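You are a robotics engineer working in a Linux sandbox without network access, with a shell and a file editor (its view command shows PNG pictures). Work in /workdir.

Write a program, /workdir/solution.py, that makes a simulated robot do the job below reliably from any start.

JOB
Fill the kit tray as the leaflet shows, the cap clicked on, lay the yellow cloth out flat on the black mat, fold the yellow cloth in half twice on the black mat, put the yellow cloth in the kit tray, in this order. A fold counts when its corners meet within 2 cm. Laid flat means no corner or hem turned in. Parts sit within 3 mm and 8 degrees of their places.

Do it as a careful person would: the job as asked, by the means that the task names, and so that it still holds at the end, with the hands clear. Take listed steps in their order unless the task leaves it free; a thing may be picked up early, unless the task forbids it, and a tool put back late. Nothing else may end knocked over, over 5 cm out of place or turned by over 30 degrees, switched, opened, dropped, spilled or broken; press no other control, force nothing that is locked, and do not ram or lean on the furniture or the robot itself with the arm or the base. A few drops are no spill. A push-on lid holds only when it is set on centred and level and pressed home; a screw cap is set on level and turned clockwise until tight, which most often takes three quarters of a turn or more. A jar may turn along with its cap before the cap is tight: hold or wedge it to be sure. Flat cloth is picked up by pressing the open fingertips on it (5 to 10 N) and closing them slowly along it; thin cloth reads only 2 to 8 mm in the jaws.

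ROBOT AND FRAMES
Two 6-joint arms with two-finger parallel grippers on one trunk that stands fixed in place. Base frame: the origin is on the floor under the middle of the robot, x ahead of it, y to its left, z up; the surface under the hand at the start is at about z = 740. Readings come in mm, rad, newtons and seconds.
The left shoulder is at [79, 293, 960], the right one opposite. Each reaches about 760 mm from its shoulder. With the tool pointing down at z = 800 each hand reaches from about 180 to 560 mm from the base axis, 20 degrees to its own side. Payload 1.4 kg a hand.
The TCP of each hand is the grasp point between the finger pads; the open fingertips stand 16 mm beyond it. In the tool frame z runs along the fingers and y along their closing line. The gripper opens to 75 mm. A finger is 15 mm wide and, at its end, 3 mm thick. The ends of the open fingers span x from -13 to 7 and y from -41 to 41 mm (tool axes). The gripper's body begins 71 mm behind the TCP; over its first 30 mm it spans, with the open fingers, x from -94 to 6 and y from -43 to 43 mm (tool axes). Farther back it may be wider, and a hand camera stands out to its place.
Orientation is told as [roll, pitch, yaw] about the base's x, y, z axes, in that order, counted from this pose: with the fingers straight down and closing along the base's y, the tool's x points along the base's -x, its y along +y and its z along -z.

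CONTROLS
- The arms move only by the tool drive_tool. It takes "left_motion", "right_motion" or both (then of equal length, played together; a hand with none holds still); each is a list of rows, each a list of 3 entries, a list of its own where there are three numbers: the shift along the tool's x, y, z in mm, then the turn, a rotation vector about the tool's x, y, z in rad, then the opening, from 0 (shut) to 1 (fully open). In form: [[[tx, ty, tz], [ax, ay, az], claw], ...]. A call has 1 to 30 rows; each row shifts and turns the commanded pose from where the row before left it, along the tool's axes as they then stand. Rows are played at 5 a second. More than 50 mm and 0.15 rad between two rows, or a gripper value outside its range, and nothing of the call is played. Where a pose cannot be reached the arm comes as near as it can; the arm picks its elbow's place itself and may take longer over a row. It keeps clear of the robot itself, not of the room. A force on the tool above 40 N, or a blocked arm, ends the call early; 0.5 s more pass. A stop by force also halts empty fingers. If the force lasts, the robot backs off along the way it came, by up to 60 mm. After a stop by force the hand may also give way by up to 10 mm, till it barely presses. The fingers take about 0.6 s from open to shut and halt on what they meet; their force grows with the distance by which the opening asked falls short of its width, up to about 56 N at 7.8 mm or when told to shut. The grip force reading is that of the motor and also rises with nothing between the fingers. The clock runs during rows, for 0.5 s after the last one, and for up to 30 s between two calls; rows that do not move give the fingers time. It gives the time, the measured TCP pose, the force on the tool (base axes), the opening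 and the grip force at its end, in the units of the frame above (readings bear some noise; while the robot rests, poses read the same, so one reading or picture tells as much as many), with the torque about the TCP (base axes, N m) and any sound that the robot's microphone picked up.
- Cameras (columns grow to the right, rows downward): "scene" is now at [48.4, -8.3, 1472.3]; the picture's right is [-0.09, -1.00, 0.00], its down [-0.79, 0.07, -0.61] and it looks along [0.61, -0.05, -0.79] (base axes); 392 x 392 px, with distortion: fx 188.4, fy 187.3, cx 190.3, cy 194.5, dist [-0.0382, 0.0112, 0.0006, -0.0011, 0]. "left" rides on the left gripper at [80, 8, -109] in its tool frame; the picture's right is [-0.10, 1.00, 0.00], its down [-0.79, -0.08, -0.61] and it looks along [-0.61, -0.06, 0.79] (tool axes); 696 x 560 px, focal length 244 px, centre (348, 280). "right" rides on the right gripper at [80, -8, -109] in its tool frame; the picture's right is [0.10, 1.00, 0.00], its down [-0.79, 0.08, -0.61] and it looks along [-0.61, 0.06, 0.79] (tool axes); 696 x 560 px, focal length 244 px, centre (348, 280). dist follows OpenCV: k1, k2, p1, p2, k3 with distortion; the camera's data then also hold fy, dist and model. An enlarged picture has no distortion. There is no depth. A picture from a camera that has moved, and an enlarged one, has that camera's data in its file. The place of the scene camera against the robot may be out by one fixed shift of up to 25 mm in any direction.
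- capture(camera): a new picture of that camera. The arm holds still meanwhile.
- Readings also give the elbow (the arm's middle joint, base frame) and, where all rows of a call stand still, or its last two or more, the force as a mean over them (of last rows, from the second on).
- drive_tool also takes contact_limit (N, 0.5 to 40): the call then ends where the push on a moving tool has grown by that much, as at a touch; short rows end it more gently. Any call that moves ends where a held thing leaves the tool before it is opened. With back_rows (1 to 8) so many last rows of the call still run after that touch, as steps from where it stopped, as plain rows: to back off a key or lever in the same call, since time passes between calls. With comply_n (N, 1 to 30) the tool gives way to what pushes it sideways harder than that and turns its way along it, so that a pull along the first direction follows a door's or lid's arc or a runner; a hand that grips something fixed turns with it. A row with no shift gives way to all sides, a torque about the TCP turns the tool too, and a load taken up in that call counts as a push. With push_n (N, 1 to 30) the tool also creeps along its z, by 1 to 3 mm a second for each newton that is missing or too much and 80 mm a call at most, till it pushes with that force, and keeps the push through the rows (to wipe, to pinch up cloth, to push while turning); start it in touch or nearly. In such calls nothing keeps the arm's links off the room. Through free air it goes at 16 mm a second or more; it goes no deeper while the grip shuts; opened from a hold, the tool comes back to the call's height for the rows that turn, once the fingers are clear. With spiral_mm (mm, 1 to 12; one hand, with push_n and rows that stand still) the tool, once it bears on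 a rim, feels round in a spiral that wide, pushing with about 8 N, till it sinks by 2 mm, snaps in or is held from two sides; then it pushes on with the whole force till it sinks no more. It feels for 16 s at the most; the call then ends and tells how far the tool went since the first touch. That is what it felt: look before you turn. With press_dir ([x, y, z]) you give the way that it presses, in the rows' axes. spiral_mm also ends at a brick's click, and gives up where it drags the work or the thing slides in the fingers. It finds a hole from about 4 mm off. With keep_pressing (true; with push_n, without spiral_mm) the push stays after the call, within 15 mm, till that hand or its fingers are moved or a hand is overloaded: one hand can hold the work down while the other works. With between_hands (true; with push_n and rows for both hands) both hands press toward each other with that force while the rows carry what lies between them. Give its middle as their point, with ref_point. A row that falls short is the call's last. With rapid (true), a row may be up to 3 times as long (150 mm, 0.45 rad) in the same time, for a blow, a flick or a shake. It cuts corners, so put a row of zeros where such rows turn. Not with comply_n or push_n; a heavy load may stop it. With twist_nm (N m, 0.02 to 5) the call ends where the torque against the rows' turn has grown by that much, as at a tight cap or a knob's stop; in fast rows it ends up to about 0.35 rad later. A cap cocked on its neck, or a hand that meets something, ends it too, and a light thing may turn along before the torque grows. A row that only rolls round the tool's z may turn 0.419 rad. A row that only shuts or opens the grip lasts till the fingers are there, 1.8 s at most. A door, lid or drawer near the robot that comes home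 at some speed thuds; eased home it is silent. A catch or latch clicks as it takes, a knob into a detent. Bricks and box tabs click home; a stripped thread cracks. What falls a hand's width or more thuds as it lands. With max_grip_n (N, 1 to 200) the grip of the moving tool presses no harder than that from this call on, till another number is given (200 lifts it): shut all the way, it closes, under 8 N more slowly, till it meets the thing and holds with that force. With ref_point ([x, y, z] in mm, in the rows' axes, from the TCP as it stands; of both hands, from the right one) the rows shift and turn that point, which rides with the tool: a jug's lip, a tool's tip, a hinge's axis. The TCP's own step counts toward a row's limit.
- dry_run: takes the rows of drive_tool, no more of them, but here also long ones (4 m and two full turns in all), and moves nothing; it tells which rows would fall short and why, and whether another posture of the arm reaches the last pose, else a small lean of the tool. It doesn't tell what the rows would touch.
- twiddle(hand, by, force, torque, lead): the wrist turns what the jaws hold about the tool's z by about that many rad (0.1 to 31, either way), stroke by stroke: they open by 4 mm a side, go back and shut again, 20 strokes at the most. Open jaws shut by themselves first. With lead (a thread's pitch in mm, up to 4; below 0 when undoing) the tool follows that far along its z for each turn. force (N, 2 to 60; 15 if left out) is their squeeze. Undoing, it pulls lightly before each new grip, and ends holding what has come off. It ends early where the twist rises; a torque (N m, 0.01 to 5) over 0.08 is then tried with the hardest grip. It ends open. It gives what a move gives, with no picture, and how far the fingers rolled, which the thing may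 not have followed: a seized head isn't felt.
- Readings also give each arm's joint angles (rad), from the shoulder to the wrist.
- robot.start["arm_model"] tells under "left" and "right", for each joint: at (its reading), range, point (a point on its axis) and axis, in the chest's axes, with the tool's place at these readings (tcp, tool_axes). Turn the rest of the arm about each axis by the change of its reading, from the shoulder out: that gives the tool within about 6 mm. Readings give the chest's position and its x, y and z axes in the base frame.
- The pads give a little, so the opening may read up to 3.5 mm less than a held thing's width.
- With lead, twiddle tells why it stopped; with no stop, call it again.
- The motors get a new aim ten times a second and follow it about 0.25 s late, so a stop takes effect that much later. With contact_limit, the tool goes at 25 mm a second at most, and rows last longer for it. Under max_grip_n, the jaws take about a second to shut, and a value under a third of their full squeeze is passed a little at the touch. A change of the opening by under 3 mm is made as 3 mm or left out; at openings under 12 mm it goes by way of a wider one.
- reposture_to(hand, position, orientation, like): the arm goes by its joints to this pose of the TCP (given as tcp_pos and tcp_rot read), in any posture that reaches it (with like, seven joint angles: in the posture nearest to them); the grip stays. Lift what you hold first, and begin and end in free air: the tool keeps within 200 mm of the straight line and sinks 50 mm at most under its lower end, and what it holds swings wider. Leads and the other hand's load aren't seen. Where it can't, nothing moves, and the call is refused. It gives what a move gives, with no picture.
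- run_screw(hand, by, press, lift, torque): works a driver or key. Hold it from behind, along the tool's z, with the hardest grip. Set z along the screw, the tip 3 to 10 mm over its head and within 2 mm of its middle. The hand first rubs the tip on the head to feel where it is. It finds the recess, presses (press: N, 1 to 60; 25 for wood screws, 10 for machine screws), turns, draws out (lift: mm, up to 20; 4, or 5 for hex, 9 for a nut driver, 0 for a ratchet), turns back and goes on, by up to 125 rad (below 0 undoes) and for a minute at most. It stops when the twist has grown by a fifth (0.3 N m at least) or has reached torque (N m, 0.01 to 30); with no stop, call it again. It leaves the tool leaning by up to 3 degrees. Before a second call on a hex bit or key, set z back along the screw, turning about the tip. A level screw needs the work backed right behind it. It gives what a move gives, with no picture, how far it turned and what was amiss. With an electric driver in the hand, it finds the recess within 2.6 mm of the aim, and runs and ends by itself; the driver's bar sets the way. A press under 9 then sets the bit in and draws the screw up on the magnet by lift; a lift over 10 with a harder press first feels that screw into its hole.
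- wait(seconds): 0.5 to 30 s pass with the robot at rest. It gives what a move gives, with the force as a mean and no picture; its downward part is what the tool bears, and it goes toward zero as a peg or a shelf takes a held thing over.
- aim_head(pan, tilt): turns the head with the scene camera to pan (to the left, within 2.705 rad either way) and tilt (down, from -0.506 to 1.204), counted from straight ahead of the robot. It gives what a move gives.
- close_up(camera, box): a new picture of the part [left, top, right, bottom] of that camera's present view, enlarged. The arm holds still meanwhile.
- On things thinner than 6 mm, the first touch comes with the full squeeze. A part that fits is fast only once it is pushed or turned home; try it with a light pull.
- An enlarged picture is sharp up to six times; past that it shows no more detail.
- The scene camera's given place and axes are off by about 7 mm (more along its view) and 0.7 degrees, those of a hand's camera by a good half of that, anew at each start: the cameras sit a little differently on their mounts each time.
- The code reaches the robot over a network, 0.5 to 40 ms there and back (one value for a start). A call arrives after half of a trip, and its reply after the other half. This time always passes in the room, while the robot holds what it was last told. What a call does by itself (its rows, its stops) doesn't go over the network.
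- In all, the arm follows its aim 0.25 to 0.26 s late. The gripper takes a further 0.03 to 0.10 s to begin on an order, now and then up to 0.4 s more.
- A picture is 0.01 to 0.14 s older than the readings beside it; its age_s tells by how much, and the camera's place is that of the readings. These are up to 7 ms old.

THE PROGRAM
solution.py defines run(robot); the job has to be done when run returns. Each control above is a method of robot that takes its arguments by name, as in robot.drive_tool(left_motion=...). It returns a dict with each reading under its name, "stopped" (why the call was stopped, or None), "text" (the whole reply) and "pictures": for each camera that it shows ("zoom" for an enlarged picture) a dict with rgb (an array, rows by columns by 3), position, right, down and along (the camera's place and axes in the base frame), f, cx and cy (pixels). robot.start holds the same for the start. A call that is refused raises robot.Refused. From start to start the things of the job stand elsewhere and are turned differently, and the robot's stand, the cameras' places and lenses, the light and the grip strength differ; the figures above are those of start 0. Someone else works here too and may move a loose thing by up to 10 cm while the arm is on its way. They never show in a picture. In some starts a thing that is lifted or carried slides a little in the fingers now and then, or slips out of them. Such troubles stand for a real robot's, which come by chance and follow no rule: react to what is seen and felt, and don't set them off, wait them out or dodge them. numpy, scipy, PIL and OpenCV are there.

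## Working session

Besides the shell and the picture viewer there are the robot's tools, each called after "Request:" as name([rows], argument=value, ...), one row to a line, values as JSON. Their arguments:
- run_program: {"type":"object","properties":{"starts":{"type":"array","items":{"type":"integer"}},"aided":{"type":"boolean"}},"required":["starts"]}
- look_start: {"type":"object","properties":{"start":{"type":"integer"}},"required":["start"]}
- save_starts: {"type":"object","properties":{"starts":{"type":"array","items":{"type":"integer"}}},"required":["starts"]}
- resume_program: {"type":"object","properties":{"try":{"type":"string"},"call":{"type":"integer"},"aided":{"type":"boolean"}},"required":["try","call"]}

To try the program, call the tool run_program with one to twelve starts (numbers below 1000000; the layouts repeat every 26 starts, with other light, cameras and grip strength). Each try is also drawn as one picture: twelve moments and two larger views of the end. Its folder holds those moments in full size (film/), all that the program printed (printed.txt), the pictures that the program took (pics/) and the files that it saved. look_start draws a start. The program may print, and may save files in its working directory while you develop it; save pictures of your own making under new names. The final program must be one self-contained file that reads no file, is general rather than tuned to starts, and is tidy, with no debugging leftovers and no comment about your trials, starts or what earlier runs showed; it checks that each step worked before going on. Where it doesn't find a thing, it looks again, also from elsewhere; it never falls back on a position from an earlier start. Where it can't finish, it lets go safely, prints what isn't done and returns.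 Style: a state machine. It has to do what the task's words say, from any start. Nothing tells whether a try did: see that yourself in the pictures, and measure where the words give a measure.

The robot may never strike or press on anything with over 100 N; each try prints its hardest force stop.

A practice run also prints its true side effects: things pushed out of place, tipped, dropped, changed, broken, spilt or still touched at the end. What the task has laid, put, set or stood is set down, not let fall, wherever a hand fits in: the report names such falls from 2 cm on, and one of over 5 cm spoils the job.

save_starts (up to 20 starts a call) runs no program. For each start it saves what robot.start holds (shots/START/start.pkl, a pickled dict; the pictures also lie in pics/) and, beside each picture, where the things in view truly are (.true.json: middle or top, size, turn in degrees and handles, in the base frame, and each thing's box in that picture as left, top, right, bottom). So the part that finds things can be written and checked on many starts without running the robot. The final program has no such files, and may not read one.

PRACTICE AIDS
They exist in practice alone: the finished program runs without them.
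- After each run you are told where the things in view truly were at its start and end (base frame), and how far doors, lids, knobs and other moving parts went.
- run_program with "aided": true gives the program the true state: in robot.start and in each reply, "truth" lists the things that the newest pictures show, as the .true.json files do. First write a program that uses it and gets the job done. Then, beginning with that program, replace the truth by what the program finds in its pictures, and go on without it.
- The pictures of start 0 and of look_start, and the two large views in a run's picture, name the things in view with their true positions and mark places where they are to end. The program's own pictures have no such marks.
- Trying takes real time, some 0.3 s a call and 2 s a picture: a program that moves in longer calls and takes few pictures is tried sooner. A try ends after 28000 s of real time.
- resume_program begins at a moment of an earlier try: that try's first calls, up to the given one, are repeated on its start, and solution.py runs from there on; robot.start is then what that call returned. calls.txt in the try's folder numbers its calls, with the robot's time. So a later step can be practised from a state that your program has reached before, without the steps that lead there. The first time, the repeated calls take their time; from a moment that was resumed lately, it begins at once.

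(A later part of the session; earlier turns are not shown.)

```bash
cd /workdir && ls src dev && wc -l src/*.py && cat src/62_folding.py
```

```text
dev:
c0.py
c1.py
c2.py
c3.py
c4.py
c5.py
c6.py
c7.py
cal.py
core0.py
dbg.py
e1.py
e2.py
e3.py
f0.py
j0.py
k1.py
k2.py
p0.py
p1.py
p2.py
p3.py
p4.py
p5.py
params.txt
queue.txt
s1.py
u1.py
u2.py
u3.py
y.py

src:
00_head.py
10_geometry.py
20_arm.py
30_rig.py
40_tray.py
55_cloth_sight.py
58_bench.py
59_parts.py
60_cloth_moves.py
61_spreading.py
62_folding.py
80_job.py
    26 src/00_head.py
   279 src/10_geometry.py
   294 src/20_arm.py
   403 src/30_rig.py
   247 src/40_tray.py
   128 src/55_cloth_sight.py
   118 src/58_bench.py
   353 src/59_parts.py
   285 src/60_cloth_moves.py
   223 src/61_spreading.py
   346 src/62_folding.py
   254 src/80_job.py
  2956 total


# ---------------------------------------------------------------- folding the cloth and putting it away

JAW_GAP = 28.0
STRIP_HALF = np.array([63.0, 125.0])
PAD_HALF = np.array([63.0, 63.0])
STRIP_BITE = np.array([24.0, 36.0])         # the lower fingertip's aim: in from the hem, back from its loose corners
PAD_BITE = np.array([31.0, 24.0])
RIDGE = 15.0                                # how far a pinched crease lies inside the jaws


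def jaw_axes(way, tilt, sense):
    """Axes of a hand whose fingers lean towards the heading way, one finger above the other."""
    return hand_axes(way + sense * np.pi / 2, tilt, way)


def jaw_tcp(xy, height, axes, gap=JAW_GAP):
    """The TCP that puts the tip of the lower finger at this place."""
    return tcp_for(at(xy, height), axes) + axes[..., 1] * np.sign(axes[..., 2:, 1]) * (gap / 2 + 3)


def jaw_tip(arm):
    position, axes = arm.pose
    return position - jaw_tcp([0, 0], -TABLE_Z, axes, arm.gap)


class Hem:
    """An open edge of folded cloth, between two of its corners: the end of the fold and the loose corners.

    A finger that is under the fold can run along the hem and so get under all layers at the corners."""

    def __init__(self, corners, folded, loose):
        self.folded, self.loose, self.opposite = corners[folded], corners[loose], corners[(2 * loose - folded) % 4]
        self.inward = unit(corners[(2 * folded - loose) % 4] - self.folded + self.opposite - self.loose)
        self.sense = np.sign(cross2(self.inward, self.loose - self.folded))
        self.along = left_of(self.inward) * self.sense
        self.door = self.folded + self.inward * 22

    def spot(self, bite):
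        return self.loose + self.inward * bite[0] - self.along * bite[1]

    def way(self, angle):
        """The heading that is turned by this angle from along the hem towards the cloth."""
        return heading(self.along) - self.sense * angle


class Slip:
    """How one hand gets to grip a hem near its loose corners while the other pins the cloth down."""

    def __init__(self, arm, hem, spot, entry, grip, cost):
        self.arm, self.hem, self.spot, self.entry, self.grip, self.cost = arm, hem, spot, entry, grip, cost
        self.pin = self.poses = self.exit = None

    def axes(self, share):
        angle, tilt = self.entry + (self.grip - self.entry) * share
        return jaw_axes(self.hem.way(angle), tilt, self.hem.sense)

    def doorstep(self, depth):
        return self.hem.door + towards(self.hem.way(self.entry[0])) * depth

    def turned(self, turn, tilt, twist):
        """The hand's axes when the gripped corners have been turned over, like a page, by this angle."""
        way = self.hem.way(self.grip[0])
        bend = (np.pi / 2 - tilt) * np.cos(turn)
        return (rot_z(twist) @ rot(np.r_[left_of(self.hem.inward), 0] * turn) @ rot(np.r_[left_of(towards(way)), 0] * bend)
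                @ jaw_axes(way, np.pi / 2, self.hem.sense))


class FoldHands(SpreadHands):
    """Grips the loose corners of folded cloth between the flats of the fingers, which leaves no crease."""

    SHORT, ALONG, ARC = 6.0, 6.0, 92.0

    def cheapest(self, arm, axes, cost, stations, **options):
        """The index of the cheapest axes that allow the lower fingertip at each (xy, height, gap), or None."""
        good = np.all([self.rig.allows(arm, jaw_tcp(xy, height, axes, gap), axes, 0.13, 8, skim=14, **options)
                       for xy, height, gap in stations], 0) & (cost < np.inf)
        return np.flatnonzero(good)[cost[good].argmin()] if good.any() else None

    def slip_plans(self, arm, hem, bite, depths):
        """Ways for a hand to grip a hem near its loose corners, starting with its fingertip at these depths in the door."""
        angle, tilt = grid(np.arange(0.5, 1.01, 0.1), [0.85, 0.9])
        cost = 3 * (angle - 0.7) ** 2 + 2 * (0.9 - tilt)
        spot = hem.spot(bite)
        i = self.cheapest(arm, jaw_axes(hem.way(angle), tilt, hem.sense), cost,
                          [(hem.door + towards(hem.way(angle)) * depth, height, JAW_GAP) for depth in depths for height in (0, 45)])
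        if i is None:
            return
        entry, entry_cost = np.array([angle[i], tilt[i]]), cost[i]
        angle, tilt = grid(np.arange(0.6, 1.11, 0.1), [0.7, 0.8, 0.9])
        cost = entry_cost + 2 * (angle - 0.8) ** 2 + (0.9 - tilt)
        while (i := self.cheapest(arm, jaw_axes(hem.way(angle), tilt, hem.sense), cost,
                                  [(spot, 0, JAW_GAP), (spot, 5, 3), (spot, 50, 3)])) is not None:
            yield Slip(arm, hem, spot, entry, np.array([angle[i], tilt[i]]), cost[i])
            cost = np.where(angle < angle[i], cost, np.inf)

    def plan_page(self, plan):
        """Add the poses that turn the gripped end over, like a page, on to the other end; True if there are any."""
        hem, start = plan.hem, plan.spot
        end = hem.opposite + hem.along * (self.ALONG - STRIP_BITE[1]) - hem.inward * (STRIP_BITE[0] + self.SHORT)
        tilt, twist = grid(np.arange(0.4, 0.91, 0.1), np.arange(-3, 4) * 0.1)
        cost = 0.6 * np.abs(0.8 - tilt) + 8 * twist ** 2
        way = hem.way(-plan.grip[0]) + twist
        out = end + hem.inward * 22 - towards(way) * 8
        i = self.cheapest(plan.arm, jaw_axes(way, tilt, -hem.sense), cost,
                          [(end + hem.inward * 10, 10, 3), (end, 45, 3), (out, 10, 25), (out, 40, 25)])
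        if i is None:
            return False
        plan.poses, plan.exit, plan.cost = [], np.r_[out[i] - end, 3], plan.cost + cost[i]
        for turn in np.linspace(0, np.pi, 11)[1:]:
            share = (1 - np.cos(turn)) / 2
            axes = plan.turned(turn, plan.grip[1] if turn < np.pi / 2 else tilt[i], twist[i] * share)
            tip = at(start + (end - start) * share, 14 + self.ARC * np.sin(turn))
            plan.poses.append((tip - axes @ [-3.0, 0.0, TIP], axes))
        return self.rig.allows(plan.arm, *map(np.array, zip(*plan.poses)), 0.1, 8, skim=14).all()

    def plan_delivery(self, plan, pad, bed):
        """Add the poses that lay the gripped pad in the bed, its far corner first; True if there are any."""
        quarter, skew, twist, tilt = grid(np.arange(4), np.arange(-3, 4) * 0.1, np.arange(-2, 3) * 0.15, np.arange(0.3, 0.91, 0.15))
        cost = 3 * skew ** 2 + 3 * twist ** 2 + 0.5 * np.abs(tilt - 0.65)
        turn = bed.yaw + quarter * np.pi / 2 + skew - pad.yaw
        ahead = towards(heading(pad.xy - plan.spot) + turn)
        end = bed.xy - ahead * (norm(pad.xy - plan.spot) - 2)
        way = plan.hem.way(plan.grip[0]) + turn + twist
        axes = jaw_axes(way, tilt, plan.hem.sense)
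        path = [(end + ahead * forward, height, 3) for forward, height in ((75, 185), (75, 135), (35, 55), (0, 16))]
        i = self.cheapest(plan.arm, axes, cost, path + [(end, 16, 20), (end - towards(way) * 20, 45, 20)], ignore=("bed",))
        if i is None:
            return False
        plan.poses = [(jaw_tcp(xy[i], height, axes[i], 3), axes[i]) for xy, height, _ in path]
        plan.exit, plan.cost = np.r_[-towards(way[i]) * 26, 20], plan.cost + cost[i]
        return True

    def plan_pin(self, plan):
        """Find where and how the other hand can press the cloth down, close to the fold's end; True if it can."""
        rig, hem, arm, other = self.rig, plan.hem, plan.arm, self.rig.other(plan.arm)
        stations = [(plan.doorstep(-20), 50, 0), (plan.doorstep(14), 0, 0)]
        stations += [(hem.door + (plan.spot - hem.door) * share, 0, 1) for share in (0.4, 0.7, 1)]
        passing = [arm.balls(jaw_tcp(xy, height, plan.axes(share)), plan.axes(share), JAW_GAP) for xy, height, share in stations]
        passing = np.vstack([centres for centres, _ in passing]), np.hstack([radii for _, radii in passing])
        for depth in (70, 80, 90, 100):
            xy = hem.folded + hem.inward * depth + hem.along * 16
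            out = heading(xy - other.base)
            swing, tilt, lean = grid(np.arange(-4, 5) * 0.4, np.arange(0, 0.91, 0.15), np.arange(-3, 4) * 0.4)
            axes = hand_axes(out + swing, tilt, out + lean)
            good = np.all([rig.allows(other, tcp_for(at(xy, h), axes), axes, skim=8) for h in (0, 62)], 0)
            gaps = ball_gap(other.balls(tcp_for(at(xy), axes[good]), axes[good], 0), passing) if good.any() else np.zeros(1)
            if gaps.max() > 12:
                plan.pin = xy, axes[good][((tilt + 0.1 * swing ** 2)[good] + 4 * crowding(gaps + APART - 12)).argmin()]
                plan.cost += (depth - 70) / 60
                return True
        return False

    def best_pinned(self, plans):
        return next((plan for plan in sorted(plans, key=lambda plan: plan.cost)[:4] if self.plan_pin(plan)), None)

    def plan_quartering(self, strip, side):
        """The cheapest second fold for a strip whose loose edges lie to this side of its frame's x, or None."""
        corners, plans = strip.world(box_corners(STRIP_HALF)), []
        for arm, ends in zip(self.rig.arms, ((1, 0), (2, 3))):
            plans += filter(self.plan_page, self.slip_plans(arm, Hem(corners, *ends[::side]), STRIP_BITE, (14,)))
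        return self.best_pinned(plans)

    def plan_packing(self, pad, corners, ends, bed):
        """The cheapest way to grip the pad by the hem with these ends and lay it in the bed, or None."""
        plans = [next(self.slip_plans(arm, Hem(corners, *ends), PAD_BITE, (-20, 14)), None) for arm in self.rig.arms]
        return self.best_pinned([plan for plan in plans if plan and self.plan_delivery(plan, pad, bed)])

    def best_place(self, frame, half, turns, worth, pace):
        """Of the places on the mat for a cloth of this half size, the best as (cost, place, plan), or None.

        worth(place, limit) gives (cost, plan) or None; a shift by pace from frame counts as a cost of 1."""
        mat, places, best = self.rig.mat, [], (3.0, None)
        for x, y, turn in zip(*grid(np.arange(-80, 81, 20), np.arange(-105, 106, 21), turns)):
            place = Frame(mat.world([x, y]), frame.yaw + turn)
            if (np.abs(mat.local(place.world(box_corners(half)))) < MAT_HALF - 5).all():
                places.append(((norm(place.xy - frame.xy) + 100 * abs(turn)) / pace, place))
        for effort, place in sorted(places, key=lambda place: place[0]):
            if effort > best[0] - 0.1:
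                break
            found = worth(place, best[0] - effort)
            if found is not None and effort + found[0] < best[0]:
                best = (effort + found[0], place, found[1])
        return best[1] and best

    def plan_shove(self, pad, ends, bed):
        """The place and the shove that bring the pad to where it can be gripped well, or None."""
        def worth(place, limit):
            plan = self.plan_packing(place, place.world(box_corners(PAD_HALF)), ends, bed)
            if plan is None or 2 * plan.cost > limit:
                return None
            turn = wrap(place.yaw - pad.yaw)
            track = np.linspace(pad.xy, place.xy, int(max(abs(turn) / 0.09, norm(place.xy - pad.xy) / 12)) + 2)
            shoves = [(shove[0], {arm: track}, shove[1]) for arm in self.rig.arms if (shove := self.shove_plan({arm: track}, turn))]
            return (2 * plan.cost, min(shoves, key=lambda shove: shove[0])[1:]) if shoves else None

        return self.best_place(pad, PAD_HALF, np.arange(-12, 13) * 0.25, worth, 400.0)

    def plan_halving(self, corners):
        """How two hands pinch the flat cloth on its middle line and lay it down doubled, or None.

        Gives the spots, the postures, the turn, the paths and the plan for the second fold."""
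        left, right = self.rig.arms
        middles, options = (corners + np.roll(corners, -1, 0)) / 2, []
        for i, side in itertools.product(range(4), (1, -1)):
            line = unit(middles[i] - middles[i - 2])
            spots = {left: middles[i] - line * 18, right: middles[i - 2] + line * 18}
            frame, span = Frame(corners.mean(0), heading(line) - np.pi / 2), norm(spots[left] - spots[right]) / 2 - 1
            pinch = self.plan(spots, dict.fromkeys(spots, left_of(line)))
            if pinch is None:
                continue

            def worth(place, limit):
                fold = self.plan_quartering(place, side)
                if fold is None or fold.cost > limit:
                    return None
                paths = {arm: [at(place.world([side * (back + RIDGE - STRIP_HALF[0]), arm.side * span]), height)
                               for back, height in ((165, 140), (150, 105), (50, 30), (0, 6))] for arm in spots}
                turn = place.yaw - frame.yaw
                return fold.cost + self.carry_cost(paths, turn, trail=fold.hem.along), (spots, pinch[1], turn, paths, fold)

            self.adopt(pinch[1])
            found = self.best_place(frame, STRIP_HALF, np.arange(-6, 7) * 0.2, worth, 600.0)
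            if found is not None:
                options.append((pinch[0] + found[0], found[2]))
        return min(options, key=lambda option: option[0], default=(0, None))[1]

    def halve(self, spots, ways, turn, paths, fold):
        """Make the first fold, and leave one finger under its end; False if the cloth was not caught."""
        rig, arm = self.rig, fold.arm
        self.approach(spots, ways, 44)
        if not self.pinch(spots, 44):
            self.spread({hand: self.axes[hand][:2, 1] for hand in spots}, 20)
            return False
        log('   gaps', rig.left.gap, rig.right.gap)
        self.carry({hand: [self.tip(hand) + UP * 130, path[0]] for hand, path in paths.items()}, turn)
        self.carry({hand: path[1:] for hand, path in paths.items()}, trail=fold.hem.along)
        rig.settle(*spots)
        log('   lean', [(hand.name, (hand.goal[1][:2, 2] @ fold.hem.along).round(2), (hand.goal[1][:2, 2] @ fold.hem.inward).round(2)) for hand in spots]); REL('laid', fold)
        if not self.holds(*spots):
            return False
        tip, axes = jaw_tip(arm), arm.goal[1]
        gaps = np.linspace(3, JAW_GAP, 6)
        rig.play({arm: rig.joint_path(arm, [(jaw_tcp(tip, 4, axes, gap), axes) for gap in gaps])}, {arm: gaps / FULL_GAP})
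        self.holding.discard(arm)
        self.follow({arm: [(jaw_tcp(fold.doorstep(20), 5, fold.axes(0)), fold.axes(0))]}, step=12); REL('swivel', fold)
        self.withdraw(rig.other(arm))
        return True

    def skim(self, arm, stations, rows):
        """Take the lower fingertip through (xy, height, axes), a few at a time, holding it to its line.

        A fingertip that touches the mat digs in, so it is raised a little whenever it does."""
        lead, first, raised = np.zeros(3), 0, 0.0
        while first < len(stations):
            part = stations[first:first + rows]
            path = self.rig.joint_path(arm, [(jaw_tcp(xy, height + raised, axes) + lead, axes) for xy, height, axes in part])
            if self.rig.play({arm: path}, contact_limit=16):
                lead = lead + np.clip(0.6 * (at(part[-1][0], part[-1][1] + raised) - jaw_tip(arm)), -1.5, 1.5)
                first, raised = first + rows, raised + 0.7 * (arm.force[2] > 8)
            else:
                raised += 1.0
                self.rig.shift(arm, UP * 2)
            if raised > 4:
                raise Trouble("a finger stuck on the mat")

    def pin(self, plan):
        other, (spot, axes) = self.rig.other(plan.arm), plan.pin
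        self.approach({other: spot}, {other: (0, axes)}, 0)
        self.hover({other: spot}, 25)
        self.rig.settle(other, within=3)
        self.hover({other: spot}, 4, step=7)
        self.slide({other: (spot, spot)}, 6, rows=2)

    def feel_floor(self, arm, xy, axes):
        """Touch the mat with the lower fingertip; gives the height at which that seems to be."""
        touch = self.rig.joint_path(arm, [(jaw_tcp(xy, 0, axes), axes)])[0]
        self.rig.play({arm: [(arm.aim + touch) / 2, touch] + [touch + arm.give(touch, -UP * 5)] * 2})
        return jaw_tip(arm)[2] - TABLE_Z

    def enter(self, plan):
        """Slip the lower finger under the fold from outside; gives the floor's height."""
        rig, arm, axes = self.rig, plan.arm, plan.axes(0)
        outside, inside = plan.doorstep(-20), plan.doorstep(14)
        above, near = rig.joint_path(arm, [(jaw_tcp(outside, height, axes), axes) for height in (50, 12)])
        rig.swing({arm: above}, claws={arm: JAW_GAP / FULL_GAP})
        rig.play({arm: [(above + near) / 2, near]})
        rig.settle(arm)
        floor = self.feel_floor(arm, outside, axes)
        heights = floor + 2.2 + np.array([2.5, 2, 1, 0.5, 0, 0, 0, 0, 0, 0.5, 1, 1])
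        self.skim(arm, [(xy, height, axes) for xy, height in zip(np.linspace(outside, inside, 12), heights)], 2)
        return floor

    def slip(self, plan, floor, thickness):
        """Run the lower finger along the hem and grip; True if the jaws hold all layers, which are at least this thick."""
        rig, arm, hem, other = self.rig, plan.arm, plan.hem, self.rig.other(plan.arm)
        inside = jaw_tip(arm)[:2]
        drift = hem.inward * ((plan.spot - inside) @ hem.inward)
        self.skim(arm, [(inside + (plan.spot - inside - drift) * share + drift * min(3 * share, 1), floor + 3.5,
                         plan.axes(min(3 * share, 1))) for share in np.linspace(0, 1, 13)[1:]], 4)
        axes, gaps = plan.axes(1), np.r_[np.linspace(JAW_GAP, 3, 6), 3, 3]
        shutting = rig.joint_path(arm, [(jaw_tcp(plan.spot, floor + 4, axes, gap), axes) for gap in gaps])
        rig.play({arm: shutting}, {arm: (gaps - 3) / FULL_GAP})
        self.adopt({arm: (0, axes)})
        self.holding.add(arm)
        log('   slip gap', arm.gap, arm.name, 'cost', round(plan.cost, 2), plan.entry.round(1), plan.grip.round(1), 'floor', round(floor, 1)); REL('slip', plan)
        if not (held := arm.gap >= thickness):
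            self.slip_out(arm, np.r_[-towards(hem.way(plan.grip[0])) * 40, 0])
        self.hover({other: plan.pin[0]}, 6)
        for _ in range(2):
            rig.edge_away(other)
        rig.park(other)
        return held

    def slip_out(self, arm, way):
        """Open the jaws and draw the lower finger this way out from under the cloth."""
        position, axes = arm.goal
        position = position + axes[:, 1] * np.sign(axes[2, 1]) * 8
        self.follow({arm: [(position, axes)]}, claws={arm: 20 / FULL_GAP}, step=4)
        self.holding.discard(arm)
        self.follow({arm: [(position + way, axes)]}, step=8)
        self.rig.play({arm: np.linspace(arm.aim, self.rig.raised(arm, arm.aim, 45), 6)[1:]})

    def quarter(self, plan):
        """With a finger under the strip's end, make the second fold; False if the jaws did not get both layers."""
        self.pin(plan); REL('pinned', plan)
        if not self.slip(plan, self.feel_floor(plan.arm, plan.doorstep(20), plan.axes(0)), 2.0):
            return False
        self.follow({plan.arm: plan.poses})
        self.rig.settle(plan.arm); REL('down', plan)
        self.slip_out(plan.arm, plan.exit); REL('out', plan)
        return True

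    def deliver(self, plan):
        """Grip the pad and lay it in the bed; False if the jaws did not get all layers."""
        rig, arm = self.rig, plan.arm
        self.pin(plan)
        if not self.slip(plan, self.enter(plan), 4.7):
            return False
        rig.shift(arm, UP * 45)
        rig.swing({arm: rig.joint_path(arm, plan.poses[:1])[0]}); CLOTH('   over')
        self.follow({arm: plan.poses[1:]}, step=12)
        rig.settle(arm); CLOTH('   down')
        self.slip_out(arm, plan.exit)
        return True
```

```bash
cd /workdir && cat src/80_job.py && cat dev/f0.py && cat bf.sh cl.sh
```

```text
# ---------------------------------------------------------------- the job, as a state machine

class Job:
    """Each state is a method that does one step, checks it, and names the next state."""

    PATIENCE = 14           # how many steps may go wrong before the job is given up

    def __init__(self, robot):
        self.rig = Rig(robot)
        self.bench = self.parts = self.cloth = self.home = None
        self.sheet = self.fold = self.facing = None
        self.troubles = 0
        self.begin("flatten")

    def run(self, state="calibrate"):
        while state != "done":
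            log('STATE', state, self.rig.reply["clock"], round(time.process_time()))
            try:
                state = getattr(self, state)()
            except (Trouble, self.rig.robot.Refused) as trouble:
                log('TROUBLE', trouble)
                self.troubles += 1
                self.rig.variety += 0.3
                with contextlib.suppress(Trouble, self.rig.robot.Refused):
                    self.let_go()
                if self.troubles > self.PATIENCE or self.bench is None:
                    return print(f"Stopped in the step '{state}': {trouble}.")
                state = "survey"

    def let_go(self):
        """Set down what the hands hold, and take them out of the way."""
        rig = self.rig
        if self.cloth is not None:
            self.cloth.let_go()
        for arm in rig.arms:
            arm.relax()
            if len(arm.load) and not (arm.gap > 12 and self.parts.put_aside(arm)):
                self.parts.release(arm)
        rig.park(*rig.arms)

    def calibrate(self):
        rig = self.rig
        rig.park(*rig.arms)
        rig.locate_mat()
        for arm in rig.arms:
            rig.locate_fingers(arm)
            rig.calibrate(arm)
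            rig.park(arm)
        self.bench = Bench(rig)
        self.parts, self.cloth = PartHands(rig, self.bench), FoldHands(rig)
        return "survey"

    def survey(self):
        """Look where the tray and the loose parts are now."""
        bench = self.bench
        self.rig.park(*self.rig.arms)
        if not bench.look_at_tray() or not bench.look_at_cloth():
            raise Trouble("the tray or the cloth is not in view")
        missing = bench.look_for([part for part in PARTS if not bench.seated(part)])
        if missing:
            raise Trouble(f"the {missing[0].name} is not in view")
        loose = [part for part in PARTS if not bench.seated(part)]
        if not loose:
            return "return_tray" if self.home else self.stage
        return "fetch_tray" if max(self.parts.seat_cost(part, bench.tray) for part in loose) > 0.65 else "fill"

    def slide_tray(self, drag):
        """Move one part out of the tray's way or, if there is none, slide the tray; True in that case."""
        bench, parts = self.bench, self.parts
        if drag.cost == np.inf:
            raise Trouble("no hand can slide the tray")
        for part in PARTS:
            if not bench.seated(part) and drag.sweeps(part, bench.poses[part][0][:2]):
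                spots = parts.free_spots(part)
                spots = spots[~drag.sweeps(part, spots) & (np.abs(drag.target.local(spots)) > Tray.HALF + 60).any(-1)]
                self.move_part(*parts.plan_relay(part, spots, drag.target.seat(part))[1:], parts.set_down)
                return False
        if not drag.run():
            raise Trouble("the tray did not follow the hand")
        bench.move_tray(drag.target)
        return True

    def move_part(self, source, target, finish):
        if source is None:
            raise Trouble("no hand can take a part where it has to go")
        log(source.part.name, finish.__name__, source.arm.name, 'tilt', round(np.arccos(-source.axes[2, 2]), 2), target.pose[0].round()); G['arm'] = source.arm
        if not self.parts.pick(source):
            raise Trouble(f"the {source.part.name} was not picked up")
        if not finish(target):
            raise Trouble(f"the {source.part.name} did not get to its place")
        self.rig.variety = 0.0

    def fetch_tray(self):
        """Slide the tray along the bench until the hands reach its holes with ease."""
        rig, tray = self.rig, self.bench.tray
        self.home = self.home or tray
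        options = []
        obstacles, rig.obstacles = rig.obstacles, {}
        for offset in np.stack(grid([0, -25], np.arange(-240, 241, 40)), -1):
            target = Tray(tray.xy + offset @ rig.mat.axes, tray.yaw)
            if rig.mat.local(target.hull())[:, 1].max() < 460:
                cost = max(self.parts.seat_cost(part, target) for part in PARTS)
                options.append((cost + norm(offset) / 1000 + 0.1 * (offset[0] != 0), target))
        rig.obstacles = obstacles
        target = min(options, key=lambda option: option[0])[1]
        log('fetch', rig.mat.local(target.xy) - rig.mat.local(tray.xy))
        if norm(target.xy - tray.xy) < 1:
            return "fill"
        self.slide_tray(Drag(rig, tray, target))
        return "survey"

    def fill(self):
        """Put the next part in its place, or nearer to it."""
        bench, parts = self.bench, self.parts
        part, *others = [part for part in PARTS if not bench.seated(part)]
        cost, *holds = parts.plan(part, bench.poses[part], bench.seat(part), 40)
        if cost > 0.85:
            relay_cost, *relay = parts.plan_relay(part, parts.free_spots(part), bench.seat(part))
            log('relay', cost, relay_cost)
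            if min(cost, relay_cost) == np.inf and others:
                # Another part stands in the hand's way: the nearest goes first.
                place = bench.poses[part][0]
                other = min(others, key=lambda other: norm(bench.poses[other][0] - place))
                spots = parts.free_spots(other)
                relay_cost, *relay = parts.plan_relay(other, spots[norm(spots - place[:2]) > 280], bench.tray.seat(other))
            if relay_cost < cost - 0.1:
                self.move_part(*relay, parts.set_down)
                return "survey"
        self.move_part(*holds, parts.insert)
        return "survey"

    def return_tray(self):
        if norm(self.bench.tray.xy - self.home.xy) > 20:
            self.slide_tray(Drag(self.rig, self.bench.tray, self.home))
        else:
            self.home = None
        return "survey"

    def look_at_cloth(self, height, yaw):
        self.rig.park(*self.rig.arms)
        if not self.bench.look_at_cloth(height, closely=True):
            raise Trouble("the cloth is not in view")
        self.sheet = Sheet(self.bench.cloth, yaw)
        SHOW(self.sheet, name=self.stage)
        return self.sheet

    def begin(self, stage):
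        """Go on to a stage of the cloth's handling, which is taken up again after a trouble."""
        self.stage, self.strokes = stage, 0
        return stage

    def on_mat(self, sheet):
        return (np.abs(self.rig.mat.local(sheet.corners)) < MAT_HALF - 3).all()

    def flatten(self):
        """Choose by the cloth's outline what it needs next to lie flat on the mat."""
        hands, sheet = self.cloth, self.look_at_cloth(3, self.rig.mat.yaw)
        hands.lanes = hands.lanes or hands.find_lanes()
        if G['n'] > G.get('max', 9):
            return "done"
        if (np.abs(self.bench.tray.bed.local(sheet.outline.mean(0))) < 95).all():
            return "take_out"
        if sheet.flat and self.on_mat(sheet):
            return "halve"
        return "smooth" if sheet.open and self.strokes < 4 else "lay_out"

    def smooth(self):
        """Roll out a tucked corner, or press the corners down and square the cloth up."""
        hands, sheet = self.cloth, self.sheet
        self.strokes += 1
        plan = sheet.nicks.max() > 14 and hands.plan_roll(sheet, sheet.nicks.argmax())
        log('   roll', bool(plan))
        plan = plan or hands.plan_smoothing(sheet, hands.lanes[0][0])
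        log('   stroke', plan and (round(plan[0], 2), [(self.rig.mat.local(t[0]).round(), (t[-1] - t[0]).round()) for t in plan[1].values()]))
        if plan is None:
            return "lay_out"
        hands.hints = []
        hands.shove(*plan[1:])
        return "flatten"

    def lay_out(self):
        """Lift the cloth by two of its corners, or by one, and lay it out again."""
        hands, outline = self.cloth, self.sheet.outline
        self.strokes = 0
        corners = hands.corners_of(outline)
        plan = hands.best_grab(outline, corners)
        log('   grab', plan and (round(plan[0].worth, 2), round(plan[0].hem, 2), round(plan[0].chord), self.rig.mat.local(plan[0].left.xy).round(), self.rig.mat.local(plan[0].right.xy).round()))
        if plan is not None and plan[0].worth > 0.03:
            if not hands.lay_by_pair(*plan):
                raise Trouble("the cloth was not held by both corners")
            return "flatten"
        beliefs = self.rig.varied([corner.belief for corner in corners])
        for corner in [corners[i] for i in np.argsort(-beliefs)]:
            plan = hands.plan_trail(corner)
            if plan is not None:
                if not hands.trail(corner, *plan):
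                    raise Trouble("the cloth was not held by its corner")
                return "flatten"
        raise Trouble("no hand can reach the cloth")

    def take_out(self):
        """Bring cloth that lies badly in the tray back on to the mat."""
        bed = self.bench.tray.bed
        del self.rig.obstacles["bed"]
        if not self.cloth.fetch(bed.world(np.clip(bed.local(self.sheet.outline.mean(0)), -50, 50))):
            raise Trouble("the cloth did not come out of the tray")
        return "survey"

    def halve(self):
        """Make the first fold."""
        plan = self.cloth.plan_halving(self.sheet.corners)
        if plan is None:
            return "smooth" if self.strokes < 4 else "lay_out"
        self.fold = plan[-1]
        log('   halve', self.rig.mat.local(self.fold.hem.loose).round(), self.fold.hem.along.round(2), self.fold.arm.name, 'turn', round(plan[2], 2))
        if not self.cloth.halve(*plan):
            raise Trouble("the cloth was not held on its middle line")
        return "quarter"

    def quarter(self):
        """Make the second fold."""
        hem = self.fold.hem
        if not self.cloth.quarter(self.fold):
            raise Trouble("the second fold did not take both layers")
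        self.facing = heading(hem.along)
        return self.begin("pack")

    def pack(self):
        """Check the folds, and put the cloth in the tray or shove it to where it can be gripped for that."""
        hands, bed, sheet = self.cloth, self.bench.tray.bed, self.look_at_cloth(5, self.facing)
        if not sheet.quartered or not self.on_mat(sheet) or self.strokes > 7:
            return self.begin("flatten")
        self.strokes, self.facing = self.strokes + 1, sheet.frame.yaw
        ends = (0, 3)[::int(self.fold.hem.sense)]
        plan = hands.plan_packing(sheet.frame, sheet.corners, ends, bed)
        if plan is None or plan.cost > 0.5 + 0.3 * self.strokes:
            found = hands.plan_shove(sheet.frame, ends, bed)
            log('   shove', plan and round(plan.cost, 2), found and (round(found[0], 2), self.rig.mat.local(found[1].xy), round(wrap(found[1].yaw - sheet.frame.yaw), 2), [a.name for a in found[2][0]]))
            if found is not None:
                self.facing = found[1].yaw
                hands.shove(*found[2])
                return "pack"
        if plan is None:
            raise Trouble("no hand can grip the folded cloth")
        return self.begin("inspect") if hands.deliver(plan) else "pack"

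    def inspect(self):
        """Check that the cloth lies folded in the tray."""
        bed = self.bench.tray.bed
        sheet = self.look_at_cloth(9, bed.yaw)
        log('   bed', bed.local(sheet.corners).round().tolist())
        return "done"
def CLOTH(name='', show=True):
    T = G['x'].robot.capture(camera='scene').get('truth'); rig = G['job'].rig
    if not T: return
    if thing(T, 'black mat', 'top') and 'W' not in G: G['W'] = truth_frame(rig, T)
    c = thing(T, 'yellow cloth')
    if c is None or 'W' not in G: return log(name, 'no cloth')
    C = G['W'](c['own_corners']); G['open'] = c['lies_open']
    if show: log(name, np.c_[rig.mat.local(C), C[:, 2] - 740].round().astype(int).tolist(), 'top', c['top_z'] - 740, 'open', c['lies_open'], 'pairs', np.sort([norm(C[i] - C[j]) for i in range(4) for j in range(i)]).round().astype(int).tolist())
    return C
def SHOW(sheet, corners=(), plan=None, name=''):
    v = G['view']; C = CLOTH('  truth'); G['n'] = G.get('n', 0) + 1; M = G['job'].rig.mat
    im = v.rgb[..., ::-1].astype(np.uint8).copy(); px = lambda p: tuple(int(k) for k in v.project(p))
    for i, c in enumerate(() if C is None else C): cv2.circle(im, px(c), 5, (255, 0, 0) if i % 2 else (0, 130, 0), 2)
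    for c in corners: cv2.putText(im, str(int(c.belief * 10)), px(at(c.xy + c.inward * 16, 3)), 0, .55, (0, 0, 200), 2)
    if plan: cv2.arrowedLine(im, px(at(plan[0].right.xy, 3)), px(at(plan[0].left.xy, 3)), (255, 255, 255), 1, tipLength=.05)
    cv2.imwrite(f"s{G['n']:02d}_{name}{G.get('open', '')}.png", im)
    if 'peek' in G: cv2.imwrite(f"p{G['n']:02d}.png", G.pop('peek').rgb[..., ::-1].astype(np.uint8))
    pickle.dump(dict(outline=sheet.outline, view=vdump(v), C=C, mat=(M.xy, M.yaw), hints=G['job'].cloth.hints), open(f"d{G['n']:02d}.pkl", 'wb'))
    log(f"#{G['n']} call", G['x'].robot.n + G.get('call0', 0), 'area', round(sheet.area), 'sides', sheet.sides.round(), 'diag', sheet.diagonals.round(), 'nicks', sheet.nicks.round(1), 'bulge', round(sheet.bulge, 1), *(['worth', round(plan[0].worth, 2), 'hem', round(plan[0].hem, 2), 'chord', round(plan[0].chord)] if plan else []))
def resumed(robot):
    import glob
    n = start_no(); f = sorted(glob.glob(f'/workdir/runs/*_start{n}/state.pkl'))[-1]
    if not os.path.exists(f'/workdir/shots/{n}'): os.symlink(f'/workdir/shots/{n % 26}', f'/workdir/shots/{n}')
    job = Job.__new__(Job); job.rig, d = load_state(robot, f); job.troubles = 0; job.begin(G.get('state', 'flatten')); job.facing = G.get('facing'); job.home = None; rig = job.rig
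    B = job.bench = Bench(rig); job.parts, job.cloth = PartHands(rig, B), FoldHands(rig); B.tray = Tray(*d['tray'])
    for p in PARTS: B.put(p, B.seat(p))
    return job
@guard
def run(robot):
    robot = Spy(robot)
    class x: pass
    x.robot = robot; G['x'] = x; P = eval('dict(' + open('/workdir/dev/params.txt').read() + ')'); G.update(P)
    if robot.start['clock'] > 1:
        job = G['job'] = resumed(robot); job.run(P.get('state', 'flatten'))
    else:
        job = G['job'] = Job(robot); flatten = job.flatten; snap = SNAP
        globals()['SNAP'] = globals()['TRUTH'] = lambda *a: None
        def first():
            save_state(job.rig, 'state.pkl', tray=(job.bench.tray.xy, job.bench.tray.yaw), calls=robot.n); log('PARTS DONE at call', robot.n); job.flatten = flatten
            return 'flatten'
        job.flatten = first; job.run()
def FILM(name, pts=None):
    rig = G['job'].rig; v = rig.scene_view(np.vstack([at(rig.mat.world(box_corners(MAT_HALF + 10)), h) for h in (0, 120)]) if pts is None else pts); C = CLOTH(name); G['k'] = G.get('k', 0) + 1
    im = v.rgb[..., ::-1].astype(np.uint8).copy()
    for i, c in enumerate(() if C is None else C): cv2.circle(im, tuple(int(k) for k in v.project(c)), 5, (255, 0, 0) if i % 2 else (0, 130, 0), 2)
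    cv2.imwrite(f"s{G.get('n', 0):02d}z{G['k']:02d}_{name.strip()}.png", im)
def REL(name, plan):
    C = CLOTH(show=False); h = plan.hem
    if C is None: return
    f = lambda p, o: [int(round(v)) for v in ((p[:2] - o) @ h.inward, (p[:2] - o) @ h.along, p[2] - 740)]
    if name in ('laid', 'slip') and G.get('plan') is not plan: G['plan'] = plan; G['order'] = np.argsort(norm(C[:, :2] - h.loose))
    C = C[G['order']]; o = h.opposite if name in ('down', 'out') else h.loose; tip = jaw_tip(plan.arm)
    log('   ', name, 'near', f(C[0], o), f(C[1], o), 'far', f(C[2], h.opposite), f(C[3], h.opposite), 'tip', f(tip, o), 'max', round(max(norm(a - b) for a in C for b in C)))
    if G.get('film2'): FILM2(name, plan)
def FILM2(name, plan):
    rig = G['job'].rig; v = rig.hand_zoom(plan.arm, np.vstack([at(jaw_tip(plan.arm)[:2] + box_corners([45, 45]), h) for h in (0, 30)])); G['k'] = G.get('k', 0) + 1
    cv2.imwrite(f"s{G.get('n', 0):02d}z{G['k']:02d}_{name}.png", v.rgb[..., ::-1].astype(np.uint8))
#!/bin/bash
cd /workdir; ./b.sh dev/dbg.py dev/p2.py dev/f0.py
#!/bin/bash
# cloth logs and pictures of the last N runs
cd /workdir; ds=$(ls -d runs/* | tail -$1); for d in $ds; do echo "== $d"; grep -E "^TROUBLE" $d/log.txt | sort | uniq -c; (grep -q "PARTS DONE" $d/log.txt && sed -n '/PARTS DONE/,$p' $d/log.txt || cat $d/log.txt) | grep -E "${2:-.}" | sed 's/np.float64//g; s/array//g; s/, /,/g' | cut -c1-${5:-200}; done
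python3 - $ds <<P
import sys, glob, cv2, numpy as np
h, cols = ${4:-190}, ${3:-8}; rows = []
for d in sys.argv[1:]:
    ims = []
    for f in sorted(glob.glob(d + '/s[0-9]*.png')):
        im = cv2.imread(f); im = cv2.resize(im, (h, h), interpolation=cv2.INTER_AREA); cv2.putText(im, d.split('start')[-1] + ' ' + f.split('/s')[-1][:-4], (2, 12), 0, .42, (0, 0, 255), 1, cv2.LINE_AA); ims.append(im)
    for i in range(0, len(ims), cols): r = ims[i:i + cols]; rows.append(np.hstack(r + [np.zeros((h, h, 3), np.uint8)] * (cols - len(r))))
cv2.imwrite('view/a.png', np.vstack(rows) if rows else np.zeros((9, 9, 3), np.uint8))
P
```

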